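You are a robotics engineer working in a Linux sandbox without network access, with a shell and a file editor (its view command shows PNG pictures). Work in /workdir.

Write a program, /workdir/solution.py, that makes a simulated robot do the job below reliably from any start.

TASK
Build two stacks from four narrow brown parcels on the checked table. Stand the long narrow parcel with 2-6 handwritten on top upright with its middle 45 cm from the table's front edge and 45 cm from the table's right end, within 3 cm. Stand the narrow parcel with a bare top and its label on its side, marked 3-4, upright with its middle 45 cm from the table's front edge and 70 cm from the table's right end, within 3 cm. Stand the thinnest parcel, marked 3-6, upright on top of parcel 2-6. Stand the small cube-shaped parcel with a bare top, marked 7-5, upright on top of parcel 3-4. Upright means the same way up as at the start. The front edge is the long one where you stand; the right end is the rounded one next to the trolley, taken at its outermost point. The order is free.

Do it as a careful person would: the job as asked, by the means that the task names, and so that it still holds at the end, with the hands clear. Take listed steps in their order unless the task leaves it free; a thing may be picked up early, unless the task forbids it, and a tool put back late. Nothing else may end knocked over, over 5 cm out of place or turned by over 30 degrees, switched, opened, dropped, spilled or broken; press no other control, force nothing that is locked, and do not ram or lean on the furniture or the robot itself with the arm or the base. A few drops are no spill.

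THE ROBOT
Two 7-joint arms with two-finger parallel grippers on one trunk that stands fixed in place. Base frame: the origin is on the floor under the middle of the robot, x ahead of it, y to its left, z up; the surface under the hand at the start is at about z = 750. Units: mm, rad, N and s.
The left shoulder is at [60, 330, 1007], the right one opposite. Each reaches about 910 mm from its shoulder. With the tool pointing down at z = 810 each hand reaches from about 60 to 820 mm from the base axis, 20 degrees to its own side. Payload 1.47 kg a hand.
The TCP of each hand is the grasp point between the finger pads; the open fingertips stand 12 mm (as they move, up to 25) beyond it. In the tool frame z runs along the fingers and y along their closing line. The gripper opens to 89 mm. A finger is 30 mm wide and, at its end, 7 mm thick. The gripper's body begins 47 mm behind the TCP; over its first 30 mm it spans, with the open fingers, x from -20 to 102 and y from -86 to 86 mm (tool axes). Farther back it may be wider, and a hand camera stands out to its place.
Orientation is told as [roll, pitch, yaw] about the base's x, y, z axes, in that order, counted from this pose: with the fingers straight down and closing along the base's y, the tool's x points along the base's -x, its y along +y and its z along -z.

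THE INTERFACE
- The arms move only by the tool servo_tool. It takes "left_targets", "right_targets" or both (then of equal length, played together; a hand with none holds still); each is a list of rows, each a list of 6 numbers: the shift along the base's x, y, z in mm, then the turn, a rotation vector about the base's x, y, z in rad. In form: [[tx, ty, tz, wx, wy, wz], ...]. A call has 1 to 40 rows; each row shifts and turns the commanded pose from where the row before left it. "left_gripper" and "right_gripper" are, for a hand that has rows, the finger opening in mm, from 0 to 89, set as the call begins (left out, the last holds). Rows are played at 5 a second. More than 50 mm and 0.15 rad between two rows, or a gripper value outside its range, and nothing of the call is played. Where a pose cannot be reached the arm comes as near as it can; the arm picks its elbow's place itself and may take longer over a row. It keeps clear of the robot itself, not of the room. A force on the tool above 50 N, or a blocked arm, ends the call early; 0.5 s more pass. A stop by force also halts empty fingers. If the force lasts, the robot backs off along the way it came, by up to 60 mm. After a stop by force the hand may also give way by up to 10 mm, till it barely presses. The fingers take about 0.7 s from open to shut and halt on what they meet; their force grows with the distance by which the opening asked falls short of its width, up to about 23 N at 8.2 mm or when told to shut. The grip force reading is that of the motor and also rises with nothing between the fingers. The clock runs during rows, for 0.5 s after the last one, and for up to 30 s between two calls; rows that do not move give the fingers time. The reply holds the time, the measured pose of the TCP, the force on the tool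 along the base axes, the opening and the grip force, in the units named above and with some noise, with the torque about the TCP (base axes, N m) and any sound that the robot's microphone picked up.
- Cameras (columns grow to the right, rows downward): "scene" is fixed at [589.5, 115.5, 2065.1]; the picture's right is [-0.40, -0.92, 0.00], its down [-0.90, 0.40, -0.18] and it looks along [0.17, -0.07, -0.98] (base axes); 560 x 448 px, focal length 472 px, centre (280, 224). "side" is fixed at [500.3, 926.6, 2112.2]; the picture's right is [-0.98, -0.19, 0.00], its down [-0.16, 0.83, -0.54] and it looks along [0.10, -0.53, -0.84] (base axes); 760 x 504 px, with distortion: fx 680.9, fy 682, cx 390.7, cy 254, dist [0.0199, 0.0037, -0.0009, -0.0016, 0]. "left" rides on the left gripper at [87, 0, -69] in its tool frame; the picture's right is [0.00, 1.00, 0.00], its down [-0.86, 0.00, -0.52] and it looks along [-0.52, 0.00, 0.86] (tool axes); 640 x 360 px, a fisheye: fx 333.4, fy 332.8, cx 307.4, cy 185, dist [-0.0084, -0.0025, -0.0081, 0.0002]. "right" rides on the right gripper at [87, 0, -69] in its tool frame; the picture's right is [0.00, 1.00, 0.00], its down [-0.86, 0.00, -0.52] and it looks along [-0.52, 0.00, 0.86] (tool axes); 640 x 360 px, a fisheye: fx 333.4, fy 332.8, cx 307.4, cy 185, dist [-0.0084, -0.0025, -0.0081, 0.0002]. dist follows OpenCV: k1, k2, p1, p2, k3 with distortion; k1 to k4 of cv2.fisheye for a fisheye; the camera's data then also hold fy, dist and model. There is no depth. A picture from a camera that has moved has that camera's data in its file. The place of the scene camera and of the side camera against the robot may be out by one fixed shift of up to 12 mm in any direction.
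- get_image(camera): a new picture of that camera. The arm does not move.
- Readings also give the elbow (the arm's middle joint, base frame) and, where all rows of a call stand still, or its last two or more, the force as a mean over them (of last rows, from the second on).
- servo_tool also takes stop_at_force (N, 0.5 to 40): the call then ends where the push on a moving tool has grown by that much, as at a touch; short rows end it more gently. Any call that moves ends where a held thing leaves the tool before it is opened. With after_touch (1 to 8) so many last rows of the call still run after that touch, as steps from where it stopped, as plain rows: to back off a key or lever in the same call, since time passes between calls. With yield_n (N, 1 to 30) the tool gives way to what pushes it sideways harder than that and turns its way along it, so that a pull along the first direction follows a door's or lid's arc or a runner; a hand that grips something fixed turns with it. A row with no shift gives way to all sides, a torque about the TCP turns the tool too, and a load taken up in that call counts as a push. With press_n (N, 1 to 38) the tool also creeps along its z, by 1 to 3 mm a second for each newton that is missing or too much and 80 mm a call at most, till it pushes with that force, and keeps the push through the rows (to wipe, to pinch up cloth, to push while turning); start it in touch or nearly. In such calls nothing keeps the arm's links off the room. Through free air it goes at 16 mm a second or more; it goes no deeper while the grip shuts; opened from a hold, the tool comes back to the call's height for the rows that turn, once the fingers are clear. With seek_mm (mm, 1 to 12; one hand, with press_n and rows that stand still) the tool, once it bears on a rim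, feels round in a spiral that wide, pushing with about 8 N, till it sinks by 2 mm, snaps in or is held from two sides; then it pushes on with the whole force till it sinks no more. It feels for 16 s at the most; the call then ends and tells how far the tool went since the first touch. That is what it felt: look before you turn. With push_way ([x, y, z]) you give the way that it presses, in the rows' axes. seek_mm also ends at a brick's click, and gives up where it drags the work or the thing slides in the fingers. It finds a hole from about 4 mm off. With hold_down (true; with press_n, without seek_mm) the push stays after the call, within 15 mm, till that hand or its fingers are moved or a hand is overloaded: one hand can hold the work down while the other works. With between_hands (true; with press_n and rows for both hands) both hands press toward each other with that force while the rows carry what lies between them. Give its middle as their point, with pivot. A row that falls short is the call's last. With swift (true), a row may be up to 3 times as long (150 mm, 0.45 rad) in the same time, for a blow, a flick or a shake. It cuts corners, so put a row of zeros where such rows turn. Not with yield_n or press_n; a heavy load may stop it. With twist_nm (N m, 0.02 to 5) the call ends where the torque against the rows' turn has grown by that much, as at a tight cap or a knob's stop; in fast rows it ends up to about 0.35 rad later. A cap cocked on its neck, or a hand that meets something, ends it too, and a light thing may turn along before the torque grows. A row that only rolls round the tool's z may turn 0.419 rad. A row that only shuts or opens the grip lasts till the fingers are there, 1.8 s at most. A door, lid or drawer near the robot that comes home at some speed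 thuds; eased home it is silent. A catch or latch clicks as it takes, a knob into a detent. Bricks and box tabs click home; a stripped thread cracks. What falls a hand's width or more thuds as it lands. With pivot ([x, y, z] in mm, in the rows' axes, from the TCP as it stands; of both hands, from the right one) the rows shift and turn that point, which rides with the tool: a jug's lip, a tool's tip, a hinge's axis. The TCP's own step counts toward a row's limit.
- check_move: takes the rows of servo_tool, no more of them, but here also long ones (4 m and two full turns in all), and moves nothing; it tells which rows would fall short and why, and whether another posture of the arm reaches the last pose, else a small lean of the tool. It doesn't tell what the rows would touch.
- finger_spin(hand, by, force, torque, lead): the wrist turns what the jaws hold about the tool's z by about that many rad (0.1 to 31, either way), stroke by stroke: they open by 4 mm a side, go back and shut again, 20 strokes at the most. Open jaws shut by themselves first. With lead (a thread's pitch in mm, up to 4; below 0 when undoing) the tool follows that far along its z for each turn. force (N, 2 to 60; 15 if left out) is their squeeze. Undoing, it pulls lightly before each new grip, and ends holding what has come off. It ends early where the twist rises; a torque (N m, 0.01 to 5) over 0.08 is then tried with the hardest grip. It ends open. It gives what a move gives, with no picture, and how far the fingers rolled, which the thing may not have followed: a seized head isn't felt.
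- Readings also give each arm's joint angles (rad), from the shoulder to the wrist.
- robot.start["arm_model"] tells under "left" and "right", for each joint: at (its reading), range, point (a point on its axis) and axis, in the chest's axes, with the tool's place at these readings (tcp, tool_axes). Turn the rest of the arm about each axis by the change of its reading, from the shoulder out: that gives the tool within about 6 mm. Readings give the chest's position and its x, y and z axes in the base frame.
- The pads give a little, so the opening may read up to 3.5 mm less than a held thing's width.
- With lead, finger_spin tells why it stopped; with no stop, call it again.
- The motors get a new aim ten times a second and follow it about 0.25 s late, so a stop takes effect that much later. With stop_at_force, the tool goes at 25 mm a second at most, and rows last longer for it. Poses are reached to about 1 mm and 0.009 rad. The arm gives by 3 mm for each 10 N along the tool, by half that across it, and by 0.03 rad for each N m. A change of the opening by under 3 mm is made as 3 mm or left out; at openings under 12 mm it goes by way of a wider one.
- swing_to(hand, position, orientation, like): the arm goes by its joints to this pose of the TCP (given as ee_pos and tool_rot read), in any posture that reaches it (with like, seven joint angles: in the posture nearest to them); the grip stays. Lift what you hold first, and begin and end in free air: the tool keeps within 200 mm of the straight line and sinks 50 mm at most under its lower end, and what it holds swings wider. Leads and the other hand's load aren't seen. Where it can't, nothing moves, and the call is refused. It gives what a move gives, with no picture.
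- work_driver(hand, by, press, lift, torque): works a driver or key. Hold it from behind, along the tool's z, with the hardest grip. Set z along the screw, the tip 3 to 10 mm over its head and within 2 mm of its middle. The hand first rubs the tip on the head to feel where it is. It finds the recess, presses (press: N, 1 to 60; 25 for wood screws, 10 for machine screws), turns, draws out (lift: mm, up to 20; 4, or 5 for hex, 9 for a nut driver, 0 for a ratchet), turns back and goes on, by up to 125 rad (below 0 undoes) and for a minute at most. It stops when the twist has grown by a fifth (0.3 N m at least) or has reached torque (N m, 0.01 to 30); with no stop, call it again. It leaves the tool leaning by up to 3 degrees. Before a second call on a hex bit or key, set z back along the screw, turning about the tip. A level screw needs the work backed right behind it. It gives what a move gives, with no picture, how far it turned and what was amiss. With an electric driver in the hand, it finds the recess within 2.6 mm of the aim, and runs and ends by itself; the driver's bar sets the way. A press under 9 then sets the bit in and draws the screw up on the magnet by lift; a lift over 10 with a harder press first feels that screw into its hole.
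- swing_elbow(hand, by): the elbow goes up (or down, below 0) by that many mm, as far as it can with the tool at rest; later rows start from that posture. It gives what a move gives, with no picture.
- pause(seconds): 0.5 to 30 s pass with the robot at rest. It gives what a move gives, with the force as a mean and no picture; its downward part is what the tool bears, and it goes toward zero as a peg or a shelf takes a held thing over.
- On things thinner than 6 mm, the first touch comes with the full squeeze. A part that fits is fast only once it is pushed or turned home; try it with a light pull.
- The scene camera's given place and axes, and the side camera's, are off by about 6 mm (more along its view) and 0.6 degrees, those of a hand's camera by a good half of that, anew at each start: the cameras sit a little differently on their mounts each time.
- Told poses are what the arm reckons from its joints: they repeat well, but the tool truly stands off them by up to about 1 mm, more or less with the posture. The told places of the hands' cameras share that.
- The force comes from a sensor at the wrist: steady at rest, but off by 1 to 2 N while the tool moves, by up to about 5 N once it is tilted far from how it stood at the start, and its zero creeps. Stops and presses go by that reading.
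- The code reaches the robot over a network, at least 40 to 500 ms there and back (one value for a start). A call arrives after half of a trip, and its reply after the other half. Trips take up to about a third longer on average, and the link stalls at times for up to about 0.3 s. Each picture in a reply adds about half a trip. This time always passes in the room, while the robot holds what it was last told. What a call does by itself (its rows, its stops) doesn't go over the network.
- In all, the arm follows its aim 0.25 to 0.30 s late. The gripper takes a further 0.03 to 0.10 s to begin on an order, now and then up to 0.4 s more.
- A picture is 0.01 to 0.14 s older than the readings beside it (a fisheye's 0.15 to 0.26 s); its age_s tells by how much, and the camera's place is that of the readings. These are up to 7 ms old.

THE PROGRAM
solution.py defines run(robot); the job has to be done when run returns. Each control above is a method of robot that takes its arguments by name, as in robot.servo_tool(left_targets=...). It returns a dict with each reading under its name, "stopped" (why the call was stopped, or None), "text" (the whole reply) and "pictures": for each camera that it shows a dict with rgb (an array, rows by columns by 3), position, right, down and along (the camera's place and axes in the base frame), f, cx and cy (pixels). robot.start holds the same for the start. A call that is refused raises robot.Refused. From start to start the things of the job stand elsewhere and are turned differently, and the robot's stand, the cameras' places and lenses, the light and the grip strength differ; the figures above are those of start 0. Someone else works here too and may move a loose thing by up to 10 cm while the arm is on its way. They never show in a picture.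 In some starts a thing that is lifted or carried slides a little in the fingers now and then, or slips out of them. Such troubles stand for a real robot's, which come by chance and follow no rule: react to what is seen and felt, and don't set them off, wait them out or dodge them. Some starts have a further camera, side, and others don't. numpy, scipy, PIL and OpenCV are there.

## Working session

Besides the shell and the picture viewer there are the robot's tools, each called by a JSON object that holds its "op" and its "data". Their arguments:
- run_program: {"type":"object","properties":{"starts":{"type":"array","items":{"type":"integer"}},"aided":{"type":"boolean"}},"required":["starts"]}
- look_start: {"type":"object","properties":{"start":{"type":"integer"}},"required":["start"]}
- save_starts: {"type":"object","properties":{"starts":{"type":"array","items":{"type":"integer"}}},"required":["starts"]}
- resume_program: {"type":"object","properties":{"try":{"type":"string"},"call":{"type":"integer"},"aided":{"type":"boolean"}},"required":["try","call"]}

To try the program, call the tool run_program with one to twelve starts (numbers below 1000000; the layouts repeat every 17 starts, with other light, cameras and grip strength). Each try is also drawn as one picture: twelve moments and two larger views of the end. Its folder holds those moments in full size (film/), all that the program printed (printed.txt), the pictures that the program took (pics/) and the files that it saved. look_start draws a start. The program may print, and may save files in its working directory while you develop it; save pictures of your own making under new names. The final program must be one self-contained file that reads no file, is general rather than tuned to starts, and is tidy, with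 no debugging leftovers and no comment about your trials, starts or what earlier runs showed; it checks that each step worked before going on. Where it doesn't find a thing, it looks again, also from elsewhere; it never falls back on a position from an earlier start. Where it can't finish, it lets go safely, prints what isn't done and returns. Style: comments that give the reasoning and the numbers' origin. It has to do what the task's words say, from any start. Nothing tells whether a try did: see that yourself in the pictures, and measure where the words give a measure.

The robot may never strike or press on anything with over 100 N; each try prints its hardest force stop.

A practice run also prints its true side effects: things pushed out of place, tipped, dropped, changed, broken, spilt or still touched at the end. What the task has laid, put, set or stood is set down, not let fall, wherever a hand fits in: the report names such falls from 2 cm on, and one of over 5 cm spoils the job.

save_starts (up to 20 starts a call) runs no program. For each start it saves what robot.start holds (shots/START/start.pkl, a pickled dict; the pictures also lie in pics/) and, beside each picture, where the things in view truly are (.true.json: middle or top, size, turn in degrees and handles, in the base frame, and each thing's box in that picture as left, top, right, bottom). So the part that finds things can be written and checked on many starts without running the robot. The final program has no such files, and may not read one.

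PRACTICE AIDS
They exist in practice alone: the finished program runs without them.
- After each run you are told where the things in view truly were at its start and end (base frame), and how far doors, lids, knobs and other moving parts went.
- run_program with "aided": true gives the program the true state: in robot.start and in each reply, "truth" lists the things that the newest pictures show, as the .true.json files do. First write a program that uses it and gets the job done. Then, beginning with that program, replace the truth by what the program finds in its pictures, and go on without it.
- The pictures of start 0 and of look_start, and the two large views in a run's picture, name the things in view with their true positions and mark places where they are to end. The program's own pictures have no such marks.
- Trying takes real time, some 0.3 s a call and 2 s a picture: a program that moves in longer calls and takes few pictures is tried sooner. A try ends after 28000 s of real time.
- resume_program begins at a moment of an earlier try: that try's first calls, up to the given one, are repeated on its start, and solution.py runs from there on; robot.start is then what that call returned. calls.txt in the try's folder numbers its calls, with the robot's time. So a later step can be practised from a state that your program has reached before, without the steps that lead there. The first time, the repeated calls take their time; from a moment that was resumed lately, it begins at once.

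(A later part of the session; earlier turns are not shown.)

```bash
cd /workdir && wc -l dev/core.py dev/debug.py && sed -n 1,420p dev/core.py
```

```text
 1096 dev/core.py
   59 dev/debug.py
 1155 total
"""Build two stacks from four narrow parcels on the checked table.

The hand cameras measure the table's edges and fit a box to each parcel.  The program then
makes one checked move at a time, always the next one that the latest measurements call
for, so a parcel that was shifted or has slipped is simply found and taken again.

Units are mm and rad, in the robot's base frame.
"""
import itertools
from contextlib import suppress
from dataclasses import dataclass, replace

import cv2
import numpy as np
from scipy.spatial import cKDTree
from scipy.spatial.transform import Rotation

# ---------------------------------------------------------------------------- the job

TABLE_Z = 750.0
# Length, width and height as the outlines show them.  The edges are rounded and the sides
# bulge, so a parcel is up to BULGE wider between the fingers.
SIZES = {"2-6": (167.0, 66.5, 120.0), "3-4": (146.0, 75.0, 120.0),
         "3-6": (120.0, 47.0, 120.0), "7-5": (91.0, 76.0, 90.0)}
BULGE = 4.0
LABEL_ON_TOP = ("2-6", "3-6")
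STANDS_ON = {"3-6": "2-6", "7-5": "3-4"}
FROM_FRONT = 450.0
FROM_RIGHT_END = {"2-6": 450.0, "3-4": 700.0}
# In front, the cloth's skirt stands out about 40 mm from the table top, and either can be taken
# for the table's edge.  Measured from halfway between them, a stack is within 30 mm by both.
TO_MID_SKIRT = 22.0
# That leaves 8 mm for errors; a base further off than PLACED is set again.
PLACED = 5.0
# A load this far off its base's middle is only a third of the way to that base's side.
CENTRED = 12.0

# -------------------------------------------------------------------------- the robot

OPEN = 89.0
SHOULDERS = {"left": np.array([60.0, 330.0, 1007.0]), "right": np.array([60.0, -330.0, 1007.0])}
SIDE = {"left": 1, "right": -1}
TOOL_AT_ZERO = np.diag([-1.0, 1.0, -1.0])
# The stacks are only in reach with the fingers leaning forward.  From 20 degrees on the camera
# also looks about straight down; the more lean, the shallower the grip.
LEANS = np.radians([*np.arange(20, 48, 2.5), 15, 10, 5, 0])
# From this height over a parcel's top its outline is in the picture and the fingers are clear.
HOVER = 45.0
# Carrying height: room for a parcel to slide, and no fall to speak of if it slips out.
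LIFT = 28.0
# An empty hand travels 70 mm over the taller stack.
TRANSIT_Z = TABLE_Z + 240 + 70
# Poses of the left hand as (x, y, z, heading, lean); the right hand mirrors them.  In each pair of
# lookouts the first shows the front edge and the front row, the second the right end and the stacks.
PARKED = (440, 350, 1130, 0, 0.35)
LOOKOUTS = (((560, 190, 1150, 0, 0.35), (690, 230, 1150, 0, 0.70)),
            ((500, 380, 1170, -0.3, 0.45), (660, 400, 1150, -0.3, 0.70)),
            ((520, 160, 1200, 0.3, 0.50), (640, 170, 1180, 0.3, 0.75)))
# The least contrast across a parcel's outline (see outline_fit): half of what clean cardboard
# gives, and a third where the fingers or their load hide all but a short piece of it.
GOOD_FIT = 0.65
PARTIAL_FIT = 0.45


# --------------------------------------------------------------------------- geometry

def turn_z(angle):
    """Rotation matrices about z, for one angle or an array of them."""
    c, s = np.cos(angle), np.sin(angle)
    m = np.zeros(np.shape(angle) + (3, 3))
    m[..., 0, 0], m[..., 0, 1], m[..., 1, 0], m[..., 1, 1], m[..., 2, 2] = c, -s, s, c, 1
    return m


def wrap(angle, period=2 * np.pi):
    return (angle + period / 2) % period - period / 2


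def ramp(x, zero, one):
    """A soft threshold: 0 at `zero`, 1 at `one`."""
    return np.clip((x - zero) / (one - zero), 0, 1).astype(np.float32)


def climb(score, start, steps, halvings):
    """Maximise `score`, which rates many parameter rows at once, by a pattern search."""
    x = np.array(start, float)
    choices = [(0, -step, step) if step else (0,) for step in steps]
    offsets = np.array(list(itertools.product(*choices)), float)
    for _ in range(halvings + 1):
        for _ in range(12):
            values = score(x + offsets)
            best = int(np.argmax(values))
            x += offsets[best]
            if best == 0:
                break
        offsets /= 2
    return x, float(values[best])


def unit_edges():
    """Points on the 12 edges of a unit box, each with its edge's direction and two faces."""
    eye = np.eye(3)
    rows = []
    for axis, i, j in itertools.product(range(3), (-1, 1), (-1, 1)):
        a, b = i * eye[(axis + 1) % 3], j * eye[(axis + 2) % 3]
        # The very corners are left out: they are dented.
        rows += [(a + b + t * eye[axis], eye[axis], a, b) for t in np.linspace(-0.85, 0.85, 10)]
    rows = np.array(rows)
    return rows[:, 0], rows[:, 1], rows[:, 2:]


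EDGE_POINTS, EDGE_ALONG, EDGE_FACES = unit_edges()
CORNERS = np.array(list(itertools.product((-1, 1), repeat=3)), float)
WIREFRAME = np.vstack([CORNERS, EDGE_POINTS])
TOP_FACE = np.array([(u, v, 1) for u in np.linspace(-0.9, 0.9, 60) for v in np.linspace(-0.85, 0.85, 30)])


@dataclass(frozen=True)
class Box:
    """A parcel: the middle of its underside, the direction of its length, and how well it fits."""
    size: tuple
    x: float
    y: float
    z: float
    yaw: float
    fit: float = 0.0

    @property
    def xy(self):
        return np.array([self.x, self.y])

    @property
    def top(self):
        return self.z + self.size[2]

    def points(self, unit):
        """Base-frame points for coordinates that run from -1 to 1 along the box's axes."""
        local = np.asarray(unit) * self.size / 2
        return local @ turn_z(self.yaw).T + [self.x, self.y, self.z + self.size[2] / 2]

    def distance(self, points):
        """How far points lie outside the box; below zero inside it."""
        beyond = np.abs((points - self.points([0, 0, 0])) @ turn_z(self.yaw)) - np.array(self.size) / 2
        return np.linalg.norm(np.maximum(beyond, 0), axis=-1) + np.minimum(beyond.max(-1), 0)

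    def carried(self, a, b):
        """The box after the hand that holds it has gone from pose a to pose b."""
        x, y, z = turn_z(b[3] - a[3]) @ ([self.x, self.y, self.z] - a[:3]) + b[:3]
        return replace(self, x=x, y=y, z=z, yaw=self.yaw + b[3] - a[3])

    def offset(self, other):
        return float(np.linalg.norm(self.xy - other.xy))

    def agrees(self, other, within):
        """Whether two measurements differ by less than so many mm, and hundredths of a radian."""
        turn = abs(wrap(self.yaw - other.yaw, np.pi))
        return self.z == other.z and max(self.offset(other), 100 * turn) < within

    def gap(self, other):
        """The space between two boxes; below zero where they overlap."""
        probe = np.vstack([WIREFRAME, WIREFRAME * 0.5])
        return min(self.distance(other.points(probe)).min(), other.distance(self.points(probe)).min())


@dataclass(frozen=True)
class Table:
    """Table coordinates: distance from the front edge and from the right end."""
    corner: np.ndarray
    yaw: float

    def to_base(self, local):
        return self.corner + np.asarray(local) @ turn_z(self.yaw)[:2, :2].T

    def to_local(self, xy):
        return (xy - self.corner) @ turn_z(self.yaw)[:2, :2]

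    def holds(self, xy, margin):
        """Whether places lie on the table: it is 980 mm deep, and its round end falls back 125 mm."""
        back, left = np.moveaxis(self.to_local(xy), -1, 0)
        return (back > margin) & (left > margin + 125 * (back / 490 - 1) ** 2)


# ----------------------------------------------------------------------------- seeing

def sample(image, pixels):
    """Interpolate an image at an array of (column, row) places; zero outside it."""
    flat = pixels.reshape(-1, 2).astype(np.float32)
    rows = np.concatenate([flat, np.zeros((-len(flat) % 1024 + 1024, 2), np.float32)]).reshape(-1, 1024, 2)
    values = cv2.remap(image, rows, None, cv2.INTER_LINEAR).reshape((-1,) + image.shape[2:])
    return values[:len(flat)].reshape(pixels.shape[:-1] + image.shape[2:])


def table_grid(step, xs, ys):
    x, y = np.meshgrid(np.arange(*xs, step), np.arange(*ys, step), indexing="ij")
    return np.stack([x, y, np.full(x.shape, TABLE_Z)], -1).astype(float)


# Cells of 5 mm over as much of the table as the hands can reach, and a little more.
CELL = 5
GRID = table_grid(CELL, (250, 1100), (-700, 750))
# Straight ahead of the robot there is mostly cloth.
AHEAD = table_grid(CELL, (450, 950), (-350, 450)).reshape(-1, 3)


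@dataclass(frozen=True)
class Shot:
    """A hand camera's picture with the state of that hand."""
    picture: dict
    tcp: np.ndarray
    axes: np.ndarray
    opening: float

    def from_tool(self, points):
        return points @ self.axes.T + self.tcp


class Camera:
    """OpenCV's fisheye model.  The told place is corrected by `shift` and then by `tilt`, a
    rotation vector through the TCP; both are in the camera's own axes."""

    def __init__(self, shot, shift=np.zeros(3), tilt=np.zeros(3)):
        picture = shot.picture
        axes = np.array([picture[key] for key in ("right", "down", "along")], float)
        turn = Rotation.from_rotvec(tilt @ axes)
        self.axes = turn.apply(axes)
        self.position = shot.tcp + turn.apply(picture["position"] + shift @ axes - shot.tcp)
        self.focal = np.array([picture["f"], picture["fy"]])
        self.centre = np.array([picture["cx"], picture["cy"]])
        self.bend = np.r_[picture["dist"][::-1], 1]

    def project(self, points):
        q = (points - self.position) @ self.axes.T
        r = np.hypot(q[..., 0], q[..., 1]) + 1e-9
        angle = np.arctan2(r, q[..., 2])
        # The polynomial only holds within the picture, up to about 1.3 rad.
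        radius = angle * np.polyval(self.bend, np.minimum(angle, 1.3) ** 2)
        return q[..., :2] * (radius / r)[..., None] * self.focal + self.centre


def camera_shift(shots):
    """Find how a camera sits on its mount from the outline of its own open fingers.

    The widest parcel leaves only 4 mm on each side between the fingers, which is about as
    much as the camera's told place is off.  Over several pictures only the fingers stay dark.
    """
    light = np.max([shot.picture["rgb"].max(2) for shot in shots], 0).astype(np.float32)
    shot = shots[-1]
    camera = Camera(shot)
    # A finger is 30 mm wide and 7 mm thick; its rounded tip shows 10.5 mm beyond the TCP.
    finger = np.array([[15, 8.5, -20], [15, 7, 10.5], [15, 0, 10.5], [-15, 0, 10.5], [-15, 0, -15]])
    points, ahead = [], []
    for side in (-1, 1):
        corners = shot.from_tool((finger + [0, shot.opening / 2, 0]) * [1, side, 1])[::side]
        for a, b, count in zip(corners, corners[1:], (12, 4, 12, 12)[::side]):
            points.append(a + np.linspace(0.15, 0.85, count)[:, None] * (b - a))
            ahead.append(points[-1] + 0.01 * (b - a))
    points, ahead = np.concatenate(points), np.concatenate(ahead)
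    tangent = camera.project(ahead) - camera.project(points)
    outward = tangent[:, ::-1] * [-1, 1] / np.linalg.norm(tangent, axis=1, keepdims=True)
    black = np.median(sample(light, camera.project(points) - 10 * outward))
    lit = ramp(light, 1.1 * black, 3 * black)

    shift = np.zeros(3)
    for blur in (6, 3, 1.5):
        soft = cv2.GaussianBlur(lit, (0, 0), blur / 1.5)

        def contrast(shifts):
            pixels = camera.project(points - (shifts @ camera.axes)[:, None])
            return (sample(soft, pixels + blur * outward) - sample(soft, pixels - blur * outward)).mean(1)

        shift, _ = climb(contrast, shift, [blur / 3] * 3, 2)
    return shift


def cloth_white(shots):
    """The colour of the cloth's white checks in this camera and this light."""
    colours = np.concatenate([sample(cv2.GaussianBlur(shot.picture["rgb"].astype(np.float32), (0, 0), 1),
                                     Camera(shot).project(AHEAD)) for shot in shots])
    colours = colours[colours.min(1) > 0] + 4
    colours = colours[colours.min(1) > np.median(colours.min(1))]
    # The white checks are a quarter of the cloth: the least green half of its brighter half.
    paleness = colours[:, 0] * colours[:, 2] / colours[:, 1] ** 2
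    low, high = np.percentile(paleness, [72, 88])
    return np.median(colours[(paleness >= low) & (paleness <= high)], 0)


class View(Camera):
    """A picture sorted into green cloth, blue, cardboard and labels; white checks are none of them."""

    def __init__(self, shot, white, *mount):
        super().__init__(shot, *mount)
        smooth = cv2.GaussianBlur(shot.picture["rgb"].astype(np.float32), (0, 0), 0.8)
        colour = np.log((smooth + 4) / white)
        # Log ratios to green don't change with shade.  As (red, blue), the green checks have
        # (-0.3 to -1, -0.2), cardboard (0.2, -0.5), tape (0.05, -0.8), stains (0, -0.35).
        red, blue = colour[..., 0] - colour[..., 1], colour[..., 2] - colour[..., 1]
        self.green = ramp(red, -0.04, -0.16)
        self.card = ramp(red - 0.25 * blue, 0.10, 0.22)
        self.blue = ramp(blue, 0.15, 0.30)
        self.backdrop = np.maximum(self.green, self.blue)
        # Where the fingers and their knuckles are not in the way.
        self.clear = np.ones(red.shape, np.float32)
        for side in (-1, 1):
            for half, middle in (([17, 8, 35], [0, 6.5, -21]), ([21, 20, 14], [0, 18, -32])):
                part = (CORNERS * half + middle + [0, shot.opening / 2, 0]) * [1, side, 1]
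                self.paint(self.clear, shot.from_tool(part), 0)
        # White checks are 1.3 times as bright as the green ones near them, a label about twice.
        cloth, light = self.green * self.clear, smooth[..., 1]
        nearby = (cv2.blur(light * cloth, (121, 121)) + 0.01 * white[1]) / (cv2.blur(cloth, (121, 121)) + 0.01)
        self.parcel = np.maximum(self.card, ramp(light / nearby, 1.45, 1.75) * (1 - self.backdrop))
        self.soft = {blur: cv2.GaussianBlur(self.parcel - self.backdrop, (0, 0), blur / 2) for blur in (10, 5, 3)}
        # Tape and print, without the grain and the shadows.
        grey = np.log(smooth.mean(2) + 4)
        self.pattern = cv2.GaussianBlur(grey, (0, 0), 3) - cv2.GaussianBlur(grey, (0, 0), 15)

    def paint(self, mask, points, value):
        return cv2.fillConvexPoly(mask, cv2.convexHull(self.project(points).round().astype(np.int32)), value)

    def clear_of(self, boxes):
        mask = self.clear.copy()
        for box in boxes:
            self.paint(mask, box.points(WIREFRAME), 0)
        return mask

    def masks_for(self, box, others):
        """Where a box's inside can be told, and where its background: not where other boxes show."""
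        def far(box):
            return np.linalg.norm(box.points([0, 0, 0]) - self.position)

        outside = self.clear_of(others)
        inside = self.paint(outside.copy(), box.points(WIREFRAME), 1)
        return inside * self.clear_of([other for other in others if far(other) < far(box)]), outside

    def read(self, image, points, mask=None):
        """An image's values where these points show; NaN where they are hidden."""
        pixels = self.project(points)
        seen = sample(self.clear if mask is None else mask, pixels) > 0.99
        return np.where(seen, sample(image, pixels), np.nan)

    def outline(self, size, poses, blur, masks):
        """For boxes at many (x, y, z, yaw): the contrast summed along the outline, the length
        of the outline where the masks let it be told, and its whole length in the picture."""
        half = np.array(size) / 2
        turn = turn_z(poses[:, 3])
        middle = poses[:, :3] + [0, 0, half[2]]
        rays = EDGE_POINTS * half - np.einsum("ni,nij->nj", self.position - middle, turn)[:, None]
        # An edge belongs to the outline where just one of its two faces is turned to the camera.
        facing = np.einsum("nki,kfi->nkf", rays, EDGE_FACES) < 0
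        n, k = np.nonzero(facing[..., 0] != facing[..., 1])
        outward = np.cross(rays[n, k], EDGE_ALONG[k])
        across, far = np.linalg.norm(outward, axis=1), np.linalg.norm(rays[n, k], axis=1)
        outward *= (np.sign((outward * EDGE_POINTS[k]).sum(1)) / across * blur * far / self.focal[0])[:, None]
        local = EDGE_POINTS[k] * half + np.array([-outward, outward])
        pixels = self.project(np.einsum("nij,snj->sni", turn[n], local) + middle[n])
        length = (EDGE_ALONG[k] @ half) * across / far ** 2
        told = length * np.minimum(*map(sample, masks, pixels))
        whole = length * sample(self.clear, pixels).min(0)
        inside, outside = sample(self.soft[blur], pixels)
        return [np.bincount(n, values, len(poses)) for values in (told * (inside - outside), told, whole)]


def camera_tilt(shots, white, shift):
    """Find how a camera is turned on its mount: the checks have to lie alike in all its pictures.

    A tilt of 0.01 rad moves the table's edge by 4 mm, and the other way once the hand has turned round.
    """
    views = [View(shot, white, shift) for shot in shots]
    # Things that stand on the cloth are left out, and so is what no two views have in common.
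    flat = [v.clear * cv2.erode(1 - np.maximum(v.card, v.blue).round(), np.ones((15, 15))) for v in views]
    shown = np.array([np.isfinite(view.read(view.green, AHEAD, mask)) for view, mask in zip(views, flat)])
    cells, shown = AHEAD[shown.sum(0) > 1], shown[:, shown.sum(0) > 1]
    checks = [cv2.GaussianBlur(view.green, (0, 0), 2) for view in views]

    def likeness(tilt):
        seen = [sample(image, Camera(shot, shift, tilt).project(cells)) for shot, image in zip(shots, checks)]
        return -np.var(seen, 0, where=shown).mean()

    return climb(lambda tilts: list(map(likeness, tilts)), np.zeros(3), [0.004] * 3, 2)[0]


def outline_fit(size, poses, views, masks, blur):
    """Mean contrast across the outlines: about 1.3 for a parcel on the cloth, 0 for nothing.

    Masked parts count as none in the first mean, so that a search gains nothing by moving an
    edge onto them; the second mean leaves them out.  The 0.2 discounts very short outlines.
    """
    contrast, told, whole = np.sum([v.outline(size, poses, blur, m) for v, m in zip(views, masks)], 0)
    return contrast / (whole + 0.2), contrast / (told + 0.2)


def share(colour, points, views):
    """How much of these points shows in a colour, such as "green", over all views."""
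    values = np.concatenate([view.read(getattr(view, colour), points) for view in views])
    return np.nansum(values) / max(np.isfinite(values).sum(), 1)


def refine(box, views, others=(), free=(1, 1, 0, 1)):
    """Move a box until its outline lies on the parcel's, leaving out what overlaps `others`.

    `free` says what may change: its place along its length and across it, its height, its yaw.
    """
    masks = [view.masks_for(box, others) for view in views]
    start, change, axes = np.array([box.x, box.y, box.z, box.yaw]), np.zeros(4), np.eye(4)
    axes[:3, :3] = turn_z(box.yaw).T
    for blur, halvings in ((10, 1), (5, 1), (3, 2)):
        steps = np.array([1, 1, 1, 0.015]) * free * blur / 2
        change, _ = climb(lambda changes: outline_fit(box.size, start + changes @ axes, views, masks, blur)[0],
                          change, steps, halvings)
    pose = start + change @ axes
    contrast = outline_fit(box.size, pose[None], views, masks, 3)[1][0]
    # No cloth shows through a real parcel; a quarter of it undoes a good contrast.
    box = Box(box.size, *pose)
    return replace(box, fit=contrast - 4 * share("green", box.points(0.75 * WIREFRAME), views))


def search(box, shifts, view, others, free):
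    """Refine a box from whichever of these shifts, in its own axes, fits best."""
    poses = np.c_[shifts @ turn_z(box.yaw).T + [box.x, box.y, box.z], np.full(len(shifts), box.yaw)]
    fits, _ = outline_fit(box.size, poses, [view], [view.masks_for(box, others)], 10)
    return refine(Box(box.size, *poses[np.argmax(fits)]), [view], others, free)
```

```bash
cd /workdir && sed -n 420,780p dev/core.py
```

```text
    return refine(Box(box.size, *poses[np.argmax(fits)]), [view], others, free)


def find_standing(box, view, others):
    """Fit a parcel near a box.  Its sides fit all along its length, so its end is searched for."""
    shifts = [(along, across, 0) for along in range(-60, 61, 3) for across in range(-9, 10, 3)]
    return search(box, np.array(shifts), view, others, (1, 1, 0, 1))


def find_hanging(box, view, others):
    """Fit a held parcel that may have slid down; the lower it hangs, the narrower it looks."""
    return search(box, np.outer(range(-4, 46), [0, 0, -1]), view, others, (1, 0, 1, 0))


def hangs_as_before(view, first_view, box):
    """Whether a held parcel's top looks as it did in the first view, where it stood at `box`.

    At rest in the fingers its pattern correlates by 0.6 or more; a slide of 20 mm leaves under 0.3.
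    """
    points = box.points(TOP_FACE)
    then, now = first_view.read(first_view.pattern, points), sample(view.pattern, first_view.project(points))
    shown = np.isfinite(then)
    return np.corrcoef(then[shown], now[shown])[0, 1] > 0.55


def footprints(views, z, height):
    """Cells of GRID over which no view sees cloth at any level from z up to that height."""
    solid = np.full(GRID.shape[:2], np.nan, np.float32)
    for view, level in itertools.product(views, (8, height / 2, height - 8)):
        solid = np.fmin(solid, 1 - view.read(view.backdrop, GRID + [0, 0, z + level - TABLE_Z]))
    return np.nan_to_num(solid, nan=0.4)


def candidates(views, size, z, allowed, count):
    """The likeliest places for a box of this size that stands at height z, each refined."""
    solid = footprints(views, z, size[2])
    span = int(np.hypot(*size[:2]) / 2 / CELL) + 5
    cells = np.stack(np.meshgrid(*[np.arange(-span, span + 1) * CELL] * 2, indexing="ij"), -1)
    yaws = np.radians(np.arange(0, 180, 7.5))
    scores = []
    for yaw in yaws:
        # A footprint is solid inside, with cloth in a ring around it.
        beyond = (np.abs(cells @ turn_z(yaw)[:2, :2]) - np.array(size[:2]) / 2).max(-1)
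        inside, ring = ramp(beyond, 0, -CELL), ramp(beyond, 0, CELL) * (beyond < 18)
        scores.append(cv2.filter2D(solid, -1, inside / inside.sum() - ring / ring.sum()))
    best, turn = np.where(allowed, np.max(scores, 0), 0), np.argmax(scores, 0)
    found = []
    # A free-standing parcel scores up to 1; a third of that lets in crowded ones too.
    while len(found) < count and best.max() > 0.35:
        cell = np.unravel_index(np.argmax(best), best.shape)
        # The footprint is too coarse to tell the length of a nearly square parcel from its width.
        turns = (0, np.pi / 2) if size[0] < 1.3 * size[1] else (0,)
        boxes = [refine(Box(size, *GRID[cell][:2], z, yaws[turn[cell]] + by), views) for by in turns]
        found.append(max(boxes, key=lambda box: box.fit))
        best[np.linalg.norm(GRID - GRID[cell], axis=-1) < 70] = 0
    return found


def find_parcels(views, table, last_seen):
    """The parcels that stand upright on the table or on their base, by name."""
    # The front part of the table, as far back as the stacks; the stock stands behind it.
    front = table.holds(GRID[..., :2], 20) & (table.to_local(GRID[..., :2])[..., 0] < FROM_FRONT + 100)
    on_table = {name: candidates(views, size, TABLE_Z, front, 4) for name, size in SIZES.items()}
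    for name, box in last_seen.items():
        if box.z == TABLE_Z:
            on_table[name].append(refine(box, views, [b for other, b in last_seen.items() if other != name]))

    def is_likely(name, box):
        """The size tells the four apart; a top that is mostly label, or bare, confirms it."""
        top = box.points(TOP_FACE * [0.75, 0.75, 1])
        return box.fit > GOOD_FIT and (share("card", top, views) < 0.5) == (name in LABEL_ON_TOP)

    def explanations(load, base):
        """A base and its load may each stand on the table or be missing, or they are stacked."""
        singles = [[{}] + [{name: box} for box in on_table[name] if is_likely(name, box)] for name in (load, base)]
        yield from ({**one, **other} for one, other in itertools.product(*singles))
        for below in sorted(on_table[base], key=lambda box: -box.fit)[:3]:
            over = np.linalg.norm(GRID[..., :2] - below.xy, axis=-1) < 60
            for rider in candidates(views, SIZES[load], below.top, over, 1):
                rider = refine(rider, views, [below])
                if is_likely(load, rider):
                    yield {base: refine(below, views, [rider]), load: rider}

    # The whole that fits best, of those in which no two boxes overlap by more than their errors.
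    pairs = [explanations(load, base) for load, base in STANDS_ON.items()]
    wholes = [{**one, **other} for one, other in itertools.product(*pairs)]
    wholes.sort(key=lambda whole: -sum(box.fit for box in whole.values()))
    found = next(whole for whole in wholes
                 if all(a.gap(b) > -8 for a, b in itertools.combinations(whole.values(), 2)))
    for name in found:
        found[name] = refine(found[name], views, [box for other, box in found.items() if other != name])
    return {name: box for name, box in found.items() if box.fit > GOOD_FIT}


def find_clutter(views, table, parcels):
    """Points that are taken up by things other than the parcels of the job.

    A column of cells is taken up from the table to where some view sees cloth through it.
    """
    masks = [view.clear_of([replace(box, size=tuple(np.add(box.size, 12))) for box in parcels]) for view in views]
    standing = table.holds(GRID[..., :2], 35)
    points = [[[0, 0, -1000]]]
    for level in range(20, 200, 20):
        cells = GRID + [0, 0, level]
        cloth = np.array([v.read(v.green * (1 - v.blue), cells, m) for v, m in zip(views, masks)])
        colour = np.array([v.read(v.card + v.blue, cells, m) for v, m in zip(views, masks)])
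        standing &= (np.isfinite(cloth).sum(0) >= 2) & ~(cloth > 0.5).any(0)
        solid = (standing & (colour > 0.5).any(0)).astype(np.uint8)
        points.append(cells[cv2.morphologyEx(solid, cv2.MORPH_OPEN, np.ones((3, 3), np.uint8)) > 0])
    return np.concatenate(points)


def cloth_edge(views, curve, inward, starts, steps):
    """Fit curve(parameters) to where the green cloth ends; the cloth lies towards `inward`."""
    def contrast(rows, band):
        depths = np.linspace(0.15, 1, 6)[:, None] * band * inward
        line = np.array([curve(*row) for row in rows])[:, :, None]
        step = np.array([v.read(v.green, line + depths) - v.read(v.green, line - depths) for v in views])
        return np.nansum(step, (0, 2, 3)) / (np.isfinite(step).sum((0, 2, 3)) + 60)

    # The first band is two checks wide, so that the checks' own borders cancel.
    best = starts[np.argmax(contrast(starts, 70))]
    for band in (40, 15, 6):
        best, fit = climb(lambda rows: contrast(rows, band), best, np.array(steps) * band / 4, 2)
    return best, fit


def find_table(views):
    """Measure the front edge and the right end, seen from above so that the skirt is hidden."""
    ys = np.arange(-300, 450, 10.0)
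    (front, slope), front_fit = cloth_edge(
        views, lambda x, slope: np.c_[x + slope * ys, ys, np.full(ys.shape, TABLE_Z)], np.array([1, 0, 0]),
        np.array([(x, 0) for x in range(200, 600, 10)]), (1, 0.003))
    # Near its outermost point the round end is a parabola; its radius is about a metre.
    # Seen from the robot's left it lies too flat to be measured.
    xs = front + np.arange(200, 700, 8.0)
    near = [view for view in views if view.position[1] < 0]
    (end, middle, _), end_fit = cloth_edge(
        near, lambda y, x, bend: np.c_[xs, y + bend * (xs - x) ** 2, np.full(xs.shape, TABLE_Z)],
        np.array([0, 1, 0]), np.array([(y, front + 490, 5e-4) for y in range(-800, -300, 10)]), (1, 4, 1e-5))
    # Three quarters of the cloth are green, so a real edge gives far more than this.
    if min(front_fit, end_fit) < 0.2:
        return None
    yaw = -np.arctan(slope)
    back = turn_z(yaw)[:2, 0]
    outermost = np.array([middle, end])
    return Table(outermost - back * ((outermost - [front, 0]) @ back), yaw)


# ----------------------------------------------------------------------------- moving
#
# A pose is (x, y, z, heading, lean).  The fingers lean from straight down towards the
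# heading and close across it; the camera is on the side they lean to.

def tool_axes(poses):
    c, s = np.cos(poses[..., 4]), np.sin(poses[..., 4])
    m = np.zeros(c.shape + (3, 3))
    m[..., 0, 0], m[..., 0, 2], m[..., 1, 1], m[..., 2, 0], m[..., 2, 2] = c, s, -1, s, -c
    return turn_z(poses[..., 3]) @ m


def in_reach(hand, poses):
    """Whether the arm is neither stretched nor folded up at these poses.

    By the arm model the wrist lies 247 mm behind the TCP and 76 mm off the tool's axis,
    and upper arm and forearm together are 653 mm long; 10 mm of that are kept in hand.
    """
    ahead = tool_axes(poses)[..., 2]
    arm = poses[..., :3] - 247 * ahead - SHOULDERS[hand]
    span = np.hypot((arm * ahead).sum(-1), np.linalg.norm(np.cross(arm, ahead), axis=-1) - 76)
    return (span > 215) & (span < 643)


def raised(pose, by):
    return pose + [0, 0, by, 0, 0]


def above(hand, pose, z):
    """The pose raised to z, and drawn back against its heading as far as the reach demands."""
    high = np.r_[pose[:2], max(z, pose[2]), pose[3:]]
    back = high - np.outer(range(0, 300, 10), [np.cos(pose[3]), np.sin(pose[3]), 0, 0, 0])
    return back[np.argmax(in_reach(hand, back))]


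def mirrored(hand, pose):
    """A pose of the left hand, for either hand."""
    return np.array(pose) * [1, SIDE[hand], 1, SIDE[hand], 1]


def travel(a, b):
    """The way between two poses in mm; a radian counts as 250, so 35 mm keep to a row's 0.15 rad."""
    return max(np.linalg.norm(b[:3] - a[:3]), 250 * np.linalg.norm(b[3:] - a[3:]), 1e-6)


def between(a, b, step):
    """Poses after a, up to b, that are at most `step` apart."""
    return np.linspace(a, b, int(np.ceil(travel(a, b) / step)) + 1)[1:]


def track(poses, step):
    return np.vstack([poses[:1]] + [between(a, b, step) for a, b in zip(poses, poses[1:])])


def hand_points(opening):
    """Points on the outside of the fingers, the knuckles and the body, in the tool's frame."""
    finger = [(x, opening / 2 + y, z) for x in (-16, 0, 16)
              for y, z in ((8, 13), (10, -10), (17, -29), (30, -42))]
    # The body's given outline at 47 mm behind the TCP, and its back, which widens from there on.
    profile = (-20, -47), (20, -47), (60, -47), (102, -47), (-30, -77), (-45, -120), (-45, -160)
    body = [(x, y, z) for x, z in profile for y in (0, 22, 43, 65, 86)]
    half = np.array(finger + body, float)
    return np.vstack([half, half * [1, -1, 1]])


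class Trouble(Exception):
    """A step didn't work as planned; the message says what was seen or felt."""


class Arms:
    """Turns poses into servo rows and keeps the latest readings."""

    def __init__(self, robot):
        self.robot = robot
        self.reply = robot.start
        # Rows count from the commanded pose, which the readings only follow to about 1 mm.
        self.aim = {hand: self.frame(hand) for hand in SIDE}

    def frame(self, hand):
        turn = Rotation.from_euler("xyz", self.reply[hand + "_tool_rot"]).as_matrix()
        return np.array(self.reply[hand + "_ee_pos"], float), turn @ TOOL_AT_ZERO

    def pose(self, hand):
        tcp, axes = self.aim[hand]
        # The last joint's stop lies towards the robot, a little to the hand's own side.
        middle = -0.35 * SIDE[hand]
        heading = middle + wrap(np.arctan2(axes[0, 1], -axes[1, 1]) - middle)
        return np.r_[tcp, heading, np.arctan2(axes[2, 0], -axes[2, 2])]

    def opening(self, hand):
        return self.reply[hand + "_width"]

    def rows(self, hand, poses):
        tcp, axes = self.aim[hand]
        places, turns = np.vstack([tcp, poses[:, :3]]), np.concatenate([[axes], tool_axes(poses)])
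        spins = Rotation.from_matrix(turns[1:] @ turns[:-1].transpose(0, 2, 1)).as_rotvec()
        return np.hstack([np.diff(places, axis=0), spins]).tolist()

    def play(self, paths, **options):
        """Play equally long lists of poses, one for each hand; say why it stopped, if it did."""
        for first in range(0, len(next(iter(paths.values()))), 40):
            parts = {hand: path[first:first + 40] for hand, path in paths.items()}
            targets = {hand + "_targets": self.rows(hand, part) for hand, part in parts.items()}
            try:
                self.reply = self.robot.servo_tool(**targets, **options)
            except self.robot.Refused as refusal:
                raise Trouble(refusal) from None
            for hand, part in parts.items():
                self.aim[hand] = self.frame(hand) if self.reply["stopped"] else (part[-1, :3], tool_axes(part[-1]))
            if self.reply["stopped"]:
                return self.reply["stopped"]
        return None

    def go(self, routes, step=35, **options):
        """Move hands through their poses in free air, `step` mm a row."""
        paths = {hand: track([self.pose(hand)] + list(route), step)[1:] for hand, route in routes.items()}
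        # A last row at rest lets the arm settle: a picture is up to 0.26 s old.
        length = max(map(len, paths.values())) + 1
        paths = {hand: np.pad(path, ((0, length - len(path)), (0, 0)), "edge") for hand, path in paths.items()}
        stopped = self.play(paths, **options)
        if stopped:
            raise Trouble(stopped)
        # Poses are reached to 1 mm, and a parcel's weight adds 1 mm; 8 mm off is something else.
        for hand in paths:
            if np.linalg.norm(self.frame(hand)[0] - self.aim[hand][0]) > 8:
                self.aim[hand] = self.frame(hand)
                raise Trouble(f"the {hand} hand didn't reach its pose")

    def feel(self, hand, pose):
        """Move slowly to a pose; say whether something was touched on the way.

        4 N is more than any of the parcels weighs, and than the sensor's error in motion.
        """
        return self.play({hand: between(self.pose(hand), pose, 5)}, stop_at_force=4) is not None

    def grip(self, hand, opening):
        self.play({hand: np.array([self.pose(hand)] * 3)}, **{hand + "_gripper": opening})

    def can_go(self, hand, poses):
        rows = self.rows(hand, track([self.pose(hand)] + poses, 150)[1:])
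        try:
            return "short" not in self.robot.check_move(**{hand + "_targets": rows})["text"]
        except self.robot.Refused:
            return False

    def shot(self, hand, reply):
        return Shot(reply["pictures"][hand], *self.frame(hand), self.opening(hand))

    def shoot(self, hand):
        return self.shot(hand, self.robot.get_image(camera=hand))


# --------------------------------------------------------------------------- planning

@dataclass(frozen=True)
class Grasp:
    """A hold across a parcel's width, over its middle, with the TCP `depth` below its top."""
    hand: str
    lean: float
    depth: float
    opening: float

    def pose(self, box):
        return np.array([box.x, box.y, box.top - self.depth, box.yaw, self.lean])

    def hover(self, box):
        return raised(self.pose(box), self.depth + HOVER)

    def held(self, size, pose):
        return Box(size, pose[0], pose[1], pose[2] + self.depth - size[2], pose[3])


@dataclass(frozen=True)
class Move:
    """One parcel's way from `box` to `target`; each leg is a list of the hand's poses."""
    name: str
    grasp: Grasp
    box: Box
    legs: list
    target: Box


@dataclass(frozen=True)
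class Scene:
    """What stands where, and the moves that are possible from there."""
    table: Table
    clutter: cKDTree
    parcels: dict

    def with_parcel(self, name, box):
        return replace(self, parcels={**self.parcels, name: box})

    def others(self, name):
        return [box for other, box in self.parcels.items() if other != name]

    def goal(self, name):
        if name in STANDS_ON:
            base = self.parcels[STANDS_ON[name]]
            return Box(SIZES[name], base.x, base.y, base.top, wrap(base.yaw, np.pi))
        place = self.table.to_base([FROM_FRONT - TO_MID_SKIRT, FROM_RIGHT_END[name]])
        return Box(SIZES[name], *place, TABLE_Z, self.table.yaw)

    def is_due(self, name):
        """Whether a parcel's place is ready for it: a load has to wait for its base."""
        return name in self.parcels and (name not in STANDS_ON or self.is_done(STANDS_ON[name]))

    def is_done(self, name):
        if not self.is_due(name):
            return False
        box, goal = self.parcels[name], self.goal(name)
        return box.z == goal.z and box.offset(goal) < (CENTRED if name in STANDS_ON else PLACED)
```

```bash
cd /workdir && sed -n 780,1100p dev/core.py; cat dev/debug.py
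```

```text
    def clearance(self, name, grasp, poses, loaded):
        """The least distance, up to 50 mm, from the hand and any load in it to other things."""
        size = SIZES[name]
        hand = hand_points(size[1] + BULGE if loaded else grasp.opening)
        points = np.einsum("nij,kj->nki", tool_axes(poses), hand)
        if loaded:
            underside = grasp.held(size, np.zeros(5)).points(WIREFRAME[WIREFRAME[:, 2] == -1])
            points = np.hstack([points, np.einsum("nij,kj->nki", turn_z(poses[:, 3]), underside)])
        points = (points + poses[:, None, :3]).reshape(-1, 3)
        to_clutter = self.clutter.query(points, distance_upper_bound=50)[0].min()
        return min([50, to_clutter] + [box.distance(points).min() - BULGE / 2 for box in self.others(name)])

    def grasps(self, name, target):
        """Grasps that reach the parcel and the target and touch nothing else, best first.

        Each comes with the parcel's box, whose yaw is then the hand's heading.
        """
        box = self.parcels[name]
        openings = sorted({OPEN} | {min(OPEN, box.size[1] + BULGE + play) for play in (12, 6)}, reverse=True)
        for hand in sorted(SIDE, key=lambda hand: -SIDE[hand] * (box.y + target.y)):
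            outward = np.arctan2(*(box.xy - SHOULDERS[hand][:2])[::-1])
            turn = wrap(box.yaw - outward, np.pi)
            # Up to 2 rad to either side of straight outward, the wrist is well off its stops.
            headings = [outward + by for by in (turn, turn - np.pi * np.sign(turn)) if abs(by) < 2]
            for heading, lean in itertools.product(headings, LEANS):
                start = replace(box, yaw=heading)
                # The body's lower edge, 47 mm behind the TCP and 20 mm off the axis, stays 5 mm over the top.
                deepest = Grasp(hand, lean, 47 * np.cos(lean) - 20 * np.sin(lean) - 5, OPEN)
                ends = [deepest.pose(start), deepest.pose(target)]
                if not in_reach(hand, np.array(ends + [deepest.hover(start), raised(ends[1], LIFT + 15)])).all():
                    continue
                for depth, opening in itertools.product(np.arange(deepest.depth, 10, -4), openings):
                    grasp = Grasp(hand, lean, depth, opening)
                    if self.clearance(name, grasp, np.array([grasp.pose(start), grasp.pose(target)]), False) > 3:
                        yield grasp, start
                        break

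    def level_way(self, name, grasp, start, end):
        """The shortest way on one level, with a corner if need be, that keeps off other things.

        It keeps 25 mm off, well over a survey's error, or as far as its two ends do.
        """
        wanted = min(25, self.clearance(name, grasp, np.array([start, end]), True) - 1)
        ways = [[start, end]]
        for angle, length in itertools.product(start[3] + np.radians(range(0, 360, 30)), range(50, 351, 50)):
            corner = start + [length * np.cos(angle), length * np.sin(angle), 0, 0, 0]
            ways += [[start, corner, end], [start, corner, np.r_[corner[:3], end[3:]], end]]
        for way in sorted(ways, key=lambda way: sum(map(travel, way, way[1:]))):
            poses = track(way, 15)
            if (wanted > 0 and in_reach(grasp.hand, poses).all() and self.table.holds(poses[:, :2], 50).all()
                    and self.clearance(name, grasp, poses, True) >= wanted):
                return way[1:]
        return None

    def legs(self, name, grasp, box, target):
        """The carry from the lifted parcel to over the target, or None.

        A parcel travels low, where a slip does no harm.  A load climbs only beside its base,
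        with 40 mm around it: room for the fingers to take it up again should it fall.
        """
        start, end = raised(grasp.pose(box), LIFT), raised(grasp.pose(target), LIFT)
        if target.z <= box.z:
            way = self.level_way(name, grasp, start, np.r_[end[:2], start[2], end[3:]])
            if way:
                return [way]
        else:
            across = turn_z(target.yaw)[:, 1]
            for side in sorted((1, -1), key=lambda side: -side * (start[:3] - end[:3]) @ across):
                for apart in range(90, 191, 10):
                    beside = np.r_[end[:3] + side * apart * across, end[3:]]
                    foot = np.r_[beside[:2], start[2], end[3:]]
                    if self.clearance(name, grasp, track([foot, beside], 15), True) > 40:
                        way = in_reach(grasp.hand, beside) and self.level_way(name, grasp, start, foot)
                        if way and self.clearance(name, grasp, track([beside, end], 15), True) > 15:
                            return [way, [beside], [end]]
                        break
        # With no way round, it goes over the other things, nearly as high as over the table.
        for height in range(40, 281, 40):
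            way = [raised(start, height), np.r_[end[:2], start[2] + height, end[3:]]]
            poses = track(way, 15)
            if (way[1][2] >= end[2] and in_reach(grasp.hand, poses).all()
                    and self.clearance(name, grasp, poses, True) > 22):
                return [way[:1], way[1:]]
        return None

    def moves(self, name, target):
        """Ways to bring a parcel to a target, best first."""
        if all(target.gap(box) > 5 for box in self.others(name) if box.top > target.z):
            for grasp, box in itertools.islice(self.grasps(name, target), 10):
                legs = self.legs(name, grasp, box, target)
                if legs:
                    yield Move(name, grasp, box, legs, target)

    def moves_aside(self, name):
        """Moves to the nearest free places, with 70 mm around them for the open fingers' knuckles."""
        box = self.parcels[name]
        keep_off = self.others(name) + [self.goal(base) for base in FROM_RIGHT_END]
        spots = [Box(box.size, *self.table.to_base(local), TABLE_Z, self.table.yaw)
                 for local in itertools.product(range(140, 421, 40), range(200, 901, 50))]
        free = (spot for spot in sorted(spots, key=box.offset)
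                if spot.offset(box) > 30 and all(spot.gap(other) > 70 for other in keep_off)
                and self.clutter.query(spot.points(WIREFRAME))[0].min() > 70)
        for spot in itertools.islice(free, 3):
            yield from self.moves(name, spot)

    def futures(self, detours, can_do=lambda move: True, last=None):
        """The scenes that can be reached with so many moves aside, each with the first move to it."""
        bare = [name for name, box in self.parcels.items()
                if not any(other.z == box.top and other.offset(box) < 80 for other in self.others(name))]
        options = [(self.moves(name, self.goal(name)), detours) for name in SIZES
                   if name in bare and self.is_due(name) and not self.is_done(name)]
        options += [(self.moves_aside(name), detours - 1) for name in sorted(bare, key=self.is_done)
                    if detours and name != last]
        for moves, detours_left in options:
            move = next(filter(can_do, moves), None)
            if move:
                after = self.with_parcel(move.name, move.target)
                yield move, after
                yield from ((move, later) for _, later in after.futures(detours_left, last=move.name))

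    def next_move(self, can_do):
        """The first move of the sequence that gets the most done with the fewest detours, or None."""
        most = sum(STANDS_ON.get(name, name) in self.parcels for name in self.parcels)
        best, done = None, sum(map(self.is_done, SIZES))
        futures = (future for detours in range(4) for future in itertools.islice(self.futures(detours, can_do), 100))
        for move, scene in futures if done < most else ():
            if sum(map(scene.is_done, SIZES)) > done:
                best, done = move, sum(map(scene.is_done, SIZES))
            if done == most:
                break
        return best


# ------------------------------------------------------------------------------ doing

class Job:
    """Looks, moves and checks; `scene` holds the latest measurements."""

    def __init__(self, robot):
        self.arms = Arms(robot)
        self.first_shots = {hand: self.arms.shot(hand, robot.start) for hand in SIDE}
        self.calibration = {}
        self.scene = Scene(None, None, {})

    def view(self, hand):
        return View(self.arms.shoot(hand), *self.calibration[hand])

    def survey(self):
        """Find the table and all parcels, looking from further places while one is missing."""
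        views, table, parcels = [], self.scene.table, {}
        for lookouts in LOOKOUTS:
            shots = {hand: [] for hand in SIDE}
            for pose in lookouts:
                self.arms.go({hand: self.route(hand, mirrored(hand, pose)) for hand in SIDE},
                             left_gripper=OPEN, right_gripper=OPEN)
                for hand in SIDE:
                    shots[hand].append(self.arms.shoot(hand))
            for hand in SIDE:
                if hand not in self.calibration:
                    every = [self.first_shots[hand]] + shots[hand]
                    white, shift = cloth_white(shots[hand]), camera_shift(every)
                    self.calibration[hand] = white, shift, camera_tilt(every, white, shift)
                views += [View(shot, *self.calibration[hand]) for shot in shots[hand]]
            table = table or find_table(views)
            if table:
                parcels = find_parcels(views, table, self.scene.parcels)
                if len(parcels) == len(SIZES):
                    break
        if not table:
            raise Trouble("the table's edges don't show")
        # A look from close by stands unless the survey differs by more than its own error, which
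        # is up to 7 mm and 0.12 rad for a base that is half hidden under its load.
        for name, box in self.scene.parcels.items():
            if name in parcels and box.offset(parcels[name]) < 7 and box.agrees(parcels[name], 12):
                parcels[name] = box
        self.scene = Scene(table, cKDTree(find_clutter(views, table, parcels.values())), parcels)

    def look_at(self, view, name, expected, hiding=()):
        """Measure a parcel from close by; it has to be in its place within twice a survey's error."""
        seen = find_standing(expected, view, hiding or self.scene.others(name))
        if seen.fit < (PARTIAL_FIT if hiding else GOOD_FIT) or not seen.agrees(expected, 15):
            raise Trouble(f"parcel {name} isn't where it was expected")
        return seen

    def route(self, hand, pose):
        """The way of an empty hand: up, over everything on the table, and down."""
        return [above(hand, self.arms.pose(hand), TRANSIT_Z), above(hand, pose, TRANSIT_Z), pose]

    def can_do(self, move):
        """Ask the robot whether its arm can follow a move."""
        grasp, grip = move.grasp, move.grasp.pose(move.box)
        poses = self.route(grasp.hand, grasp.hover(move.box)) + [grip, raised(grip, LIFT)]
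        return self.arms.can_go(grasp.hand, poses + sum(move.legs, []) + [grasp.pose(move.target)])

    def holds(self, move):
        """The opening tells; 6 mm cover the pads' give and a parcel's uneven sides."""
        return abs(self.arms.opening(move.grasp.hand) - move.box.size[1] - BULGE / 2) < 6

    def take(self, move):
        """Aim from just above the parcel until two looks agree, then feel down and grip."""
        name, grasp, box, hand, arms = move.name, move.grasp, move.box, move.grasp.hand, self.arms
        aims = {each: grasp.hover(box) if each == hand else mirrored(each, PARKED) for each in SIDE}
        arms.go({each: self.route(each, aim) for each, aim in aims.items()})
        for _ in range(4):
            aimed, box = box, self.look_at(self.view(hand), name, box)
            # 3 mm are less than the play beside the widest parcel.
            if box.agrees(aimed, 3):
                break
            arms.go({hand: [grasp.hover(box)]}, 10)
        else:
            raise Trouble(f"parcel {name} doesn't keep still")
        # The fingertips reach up to 25 mm beyond the TCP.
        arms.go({hand: [raised(grasp.pose(box), grasp.depth + 32)]}, 10, **{hand + "_gripper": grasp.opening})
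        if arms.feel(hand, grasp.pose(box)) and arms.pose(hand)[2] > grasp.pose(box)[2] + 5:
            raise Trouble(f"the fingers touched something on their way down to parcel {name}")
        arms.grip(hand, 0)
        # The carried parcel is compared with how it looks now, which cancels the camera's errors.
        view = self.view(hand)
        gripped = refine(box, [view], self.scene.others(name), free=(0, 1, 1, 1))
        if not self.holds(move) or gripped.fit < PARTIAL_FIT:
            arms.grip(hand, grasp.opening)
            raise Trouble(f"parcel {name} isn't squarely between the fingers")
        return view, gripped

    def carry(self, move, first_view, gripped, stops):
        """Lift the parcel and carry it for as long as it hangs well; note where each leg begins."""
        name, hand, arms = move.name, move.grasp.hand, self.arms
        start, slide = arms.pose(hand), 0.0
        legs = [[raised(start, LIFT)]] + move.legs
        for number, leg in enumerate(legs, 1):
            stops.append(arms.pose(hand))
            arms.go({hand: [raised(pose, slide) for pose in leg]}, 20)
            if not self.holds(move):
                raise Trouble(f"parcel {name} has slipped out")
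            if number == len(legs):
                return
            view = self.view(hand)
            seen = expected = gripped.carried(start, arms.pose(hand))
            if not hangs_as_before(view, first_view, gripped):
                seen = find_hanging(expected, view, self.scene.others(name))
            slide = max(0.0, expected.z - seen.z)
            # A small slide is made up for by carrying higher; after a deep one only the tips hold it.
            if seen.fit < PARTIAL_FIT or slide > move.grasp.depth * 2 / 3:
                print(f"Parcel {name} has slid in the fingers; setting it down for a new grip")
                return
            # Before crossing over the base, see that it is still there; it shows from within 200 mm.
            if number == len(legs) - 1 and move.target.z > TABLE_Z and seen.offset(move.target) < 200:
                self.look_at(view, STANDS_ON[name], self.scene.parcels[STANDS_ON[name]], [seen])

    def set_down(self, move):
        """Lower the held parcel until what is under it bears it, and let go."""
        grasp, hand, arms = move.grasp, move.grasp.hand, self.arms
        box = grasp.held(move.box.size, arms.pose(hand))
        under = [other.top for other in self.scene.others(move.name) if other.offset(box) < other.size[1] / 2]
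        box = replace(box, z=max([TABLE_Z] + under))
        rest = grasp.pose(box)
        # A parcel that hung 50 mm lower than it was gripped would have left the fingers.
        if arms.pose(hand)[2] > rest[2] + 60:
            arms.go({hand: [raised(rest, 50)]}, 15)
        if not arms.feel(hand, raised(rest, -15)):
            raise Trouble(f"nothing bears parcel {move.name}")
        arms.grip(hand, grasp.opening)
        return box

    def make(self, move):
        """Take a parcel, carry it, set it down and see where it stands."""
        hand, arms, stops = move.grasp.hand, self.arms, []
        view, gripped = self.take(move)
        try:
            self.carry(move, view, gripped, stops)
            box = self.set_down(move)
        except Trouble:
            # Never open in the air: go back to where the last leg began, and down from there.
            if self.holds(move):
                with suppress(Trouble):
                    arms.go({hand: [raised(arms.pose(hand), 15), stops[-1]]}, 15)
                with suppress(Trouble):
                    self.set_down(move)
            arms.grip(hand, move.grasp.opening)
            raise
        # From 90 mm over its top the fingers are well clear of the parcel and hide little of it.
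        arms.go({hand: [above(hand, arms.pose(hand), box.top + 90)]}, 20)
        if move.grasp.opening < OPEN:
            arms.grip(hand, OPEN)
        self.scene = self.scene.with_parcel(move.name, self.look_at(self.view(hand), move.name, box))

    def run(self):
        """Make one move after the other; look everything over first, after any trouble, and last."""
        in_doubt, moved = True, False
        # An undisturbed job takes six rounds; the others are for new grips and detours.
        for _ in range(30):
            try:
                if in_doubt:
                    self.survey()
                    in_doubt = moved = False
                move = self.scene.next_move(self.can_do)
                if move:
                    moved = True
                    self.make(move)
                elif moved:
                    in_doubt = True
                else:
                    break
            except Trouble as trouble:
                print(f"Looking again: {trouble}")
                in_doubt = True
        try:
            self.arms.go({hand: self.route(hand, mirrored(hand, PARKED)) for hand in SIDE})
        except Trouble as trouble:
            print(f"The hands aren't parked: {trouble}")
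        missing = [name for name in SIZES if in_doubt or not self.scene.is_done(name)]
        print("Not seen in place: parcel " + ", ".join(missing) if missing else "Both stacks stand in place.")


def run(robot):
    Job(robot).run()


# ======================= development only =======================
import pickle as _pickle, time as _time, traceback as _tb
_LOG=[]; _TXT=[]
def _d(*a): _TXT.append(' '.join(str(x) for x in a))
def _b(b): return f"({b.x:.1f},{b.y:.1f},{b.z:.1f},{np.degrees(b.yaw):.1f} f{b.fit:.2f} h{b.size[2]:.0f})"
_NOM={'2-6':(170,70,120),'3-4':(149,79,120),'3-6':(122,48,120),'7-5':(94,81,90)}
_TR={}
def _note(r):
    for t in r.get('truth') or []:
        for k,v in _NOM.items():
            if t['name']=='parcel' and sorted(t['size'])==sorted(v): _TR[k]=t
def _t(n):
    t=_TR.get(n)
    return f"true {t['centre'][:2]} z{t['foot_top_z'][0]} yaw{t['yaw']} tilt{t['tilt']}" if t else ''
class _Rec:
    def __init__(s,robot): s.r=robot; s.start=robot.start; _LOG.append(('start',{},robot.start)); _note(robot.start); s.Refused=robot.Refused
    def __getattr__(s,n):
        f=getattr(s.r,n)
        def call(**kw):
            r=f(**kw); _LOG.append((n,kw,r)); _note(r)
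            if n=='servo_tool':
                hs=[h for h in('left','right') if h+'_targets' in kw]
                _d(f"  #{len(_LOG)-1} {r['clock']:.1f}",*[f"{h[0]} n{len(kw[h+'_targets'])} {r[h+'_ee_pos']} F{r[h+'_force']} w{r[h+'_width']}" for h in hs],(r['stopped'] or '')[:90],*[f'{k}={v}' for k,v in r.items() if 'sound' in k or 'heard' in k])
            if n=='check_move' and 'short' in r['text']: _d('  CHECK',r['text'][:200])
            return r
        return call
def _wrap(cls,name,after):
    f=getattr(cls,name)
    def g(self,*a,**k):
        t=_time.process_time()
        try: r=f(self,*a,**k)
        except Trouble as e: _d('TROUBLE in',name,e); raise
        after(self,a,r,_time.process_time()-t); return r
    setattr(cls,name,g)
def _sv(s,a,r,t):
    s0=s; s=s.scene
    _d(f'SURVEY cpu{t:.1f} corner',s.table.corner.round(1),round(s.table.yaw,4),'clutter',s.clutter.n,{h:c[1].round(1).tolist()+(c[2]*1000).round().tolist() for h,c in s0.calibration.items()})
    for n in SIZES: _d('   ',n,_b(s.parcels[n]) if n in s.parcels else None,_t(n))
_wrap(Job,'survey',_sv)
_wrap(Job,'look_at',lambda s,a,r,t:_d('LOOK',a[1],_b(r),_t(a[1])))
_rh=find_hanging
def find_hanging(box,view,others):
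    r=_rh(box,view,others); n=[k for k in SIZES if SIZES[k]==box.size][0]
    _d('INHAND',n,f'slide {box.z-r.z:.1f}',_b(r),_t(n)); return r
_wrap(Job,'take',lambda s,a,r,t:_d('GRIPPED',a[0].name,_b(r[1]),_t(a[0].name)))
_sl=hangs_as_before
def hangs_as_before(v,v0,box):
    r=_sl(v,v0,box); n=[k for k in SIZES if SIZES[k]==box.size][0]
    _d('LABEL',n,r,_b(box),_t(n)); return r
for _n in('carry','set_down'): _wrap(Job,_n,lambda *a:None)
_wrap(Scene,'next_move',lambda s,a,r,t:_d(f'PLAN cpu{t:.1f}',r and (r.name,r.grasp.hand,f'lean{np.degrees(r.grasp.lean):.0f} d{r.grasp.depth:.0f} o{r.grasp.opening}',[[np.round(p[:3]).astype(int).tolist() for p in l] for l in r.legs])))
_run=run
def run(robot):
    try: _run(_Rec(robot))
    except Exception: _d(_tb.format_exc()); raise
    finally:
        _pickle.dump(_LOG,open('log.pkl','wb')); open('debug.txt','w').write('\n'.join(_TXT)+'\n')
```

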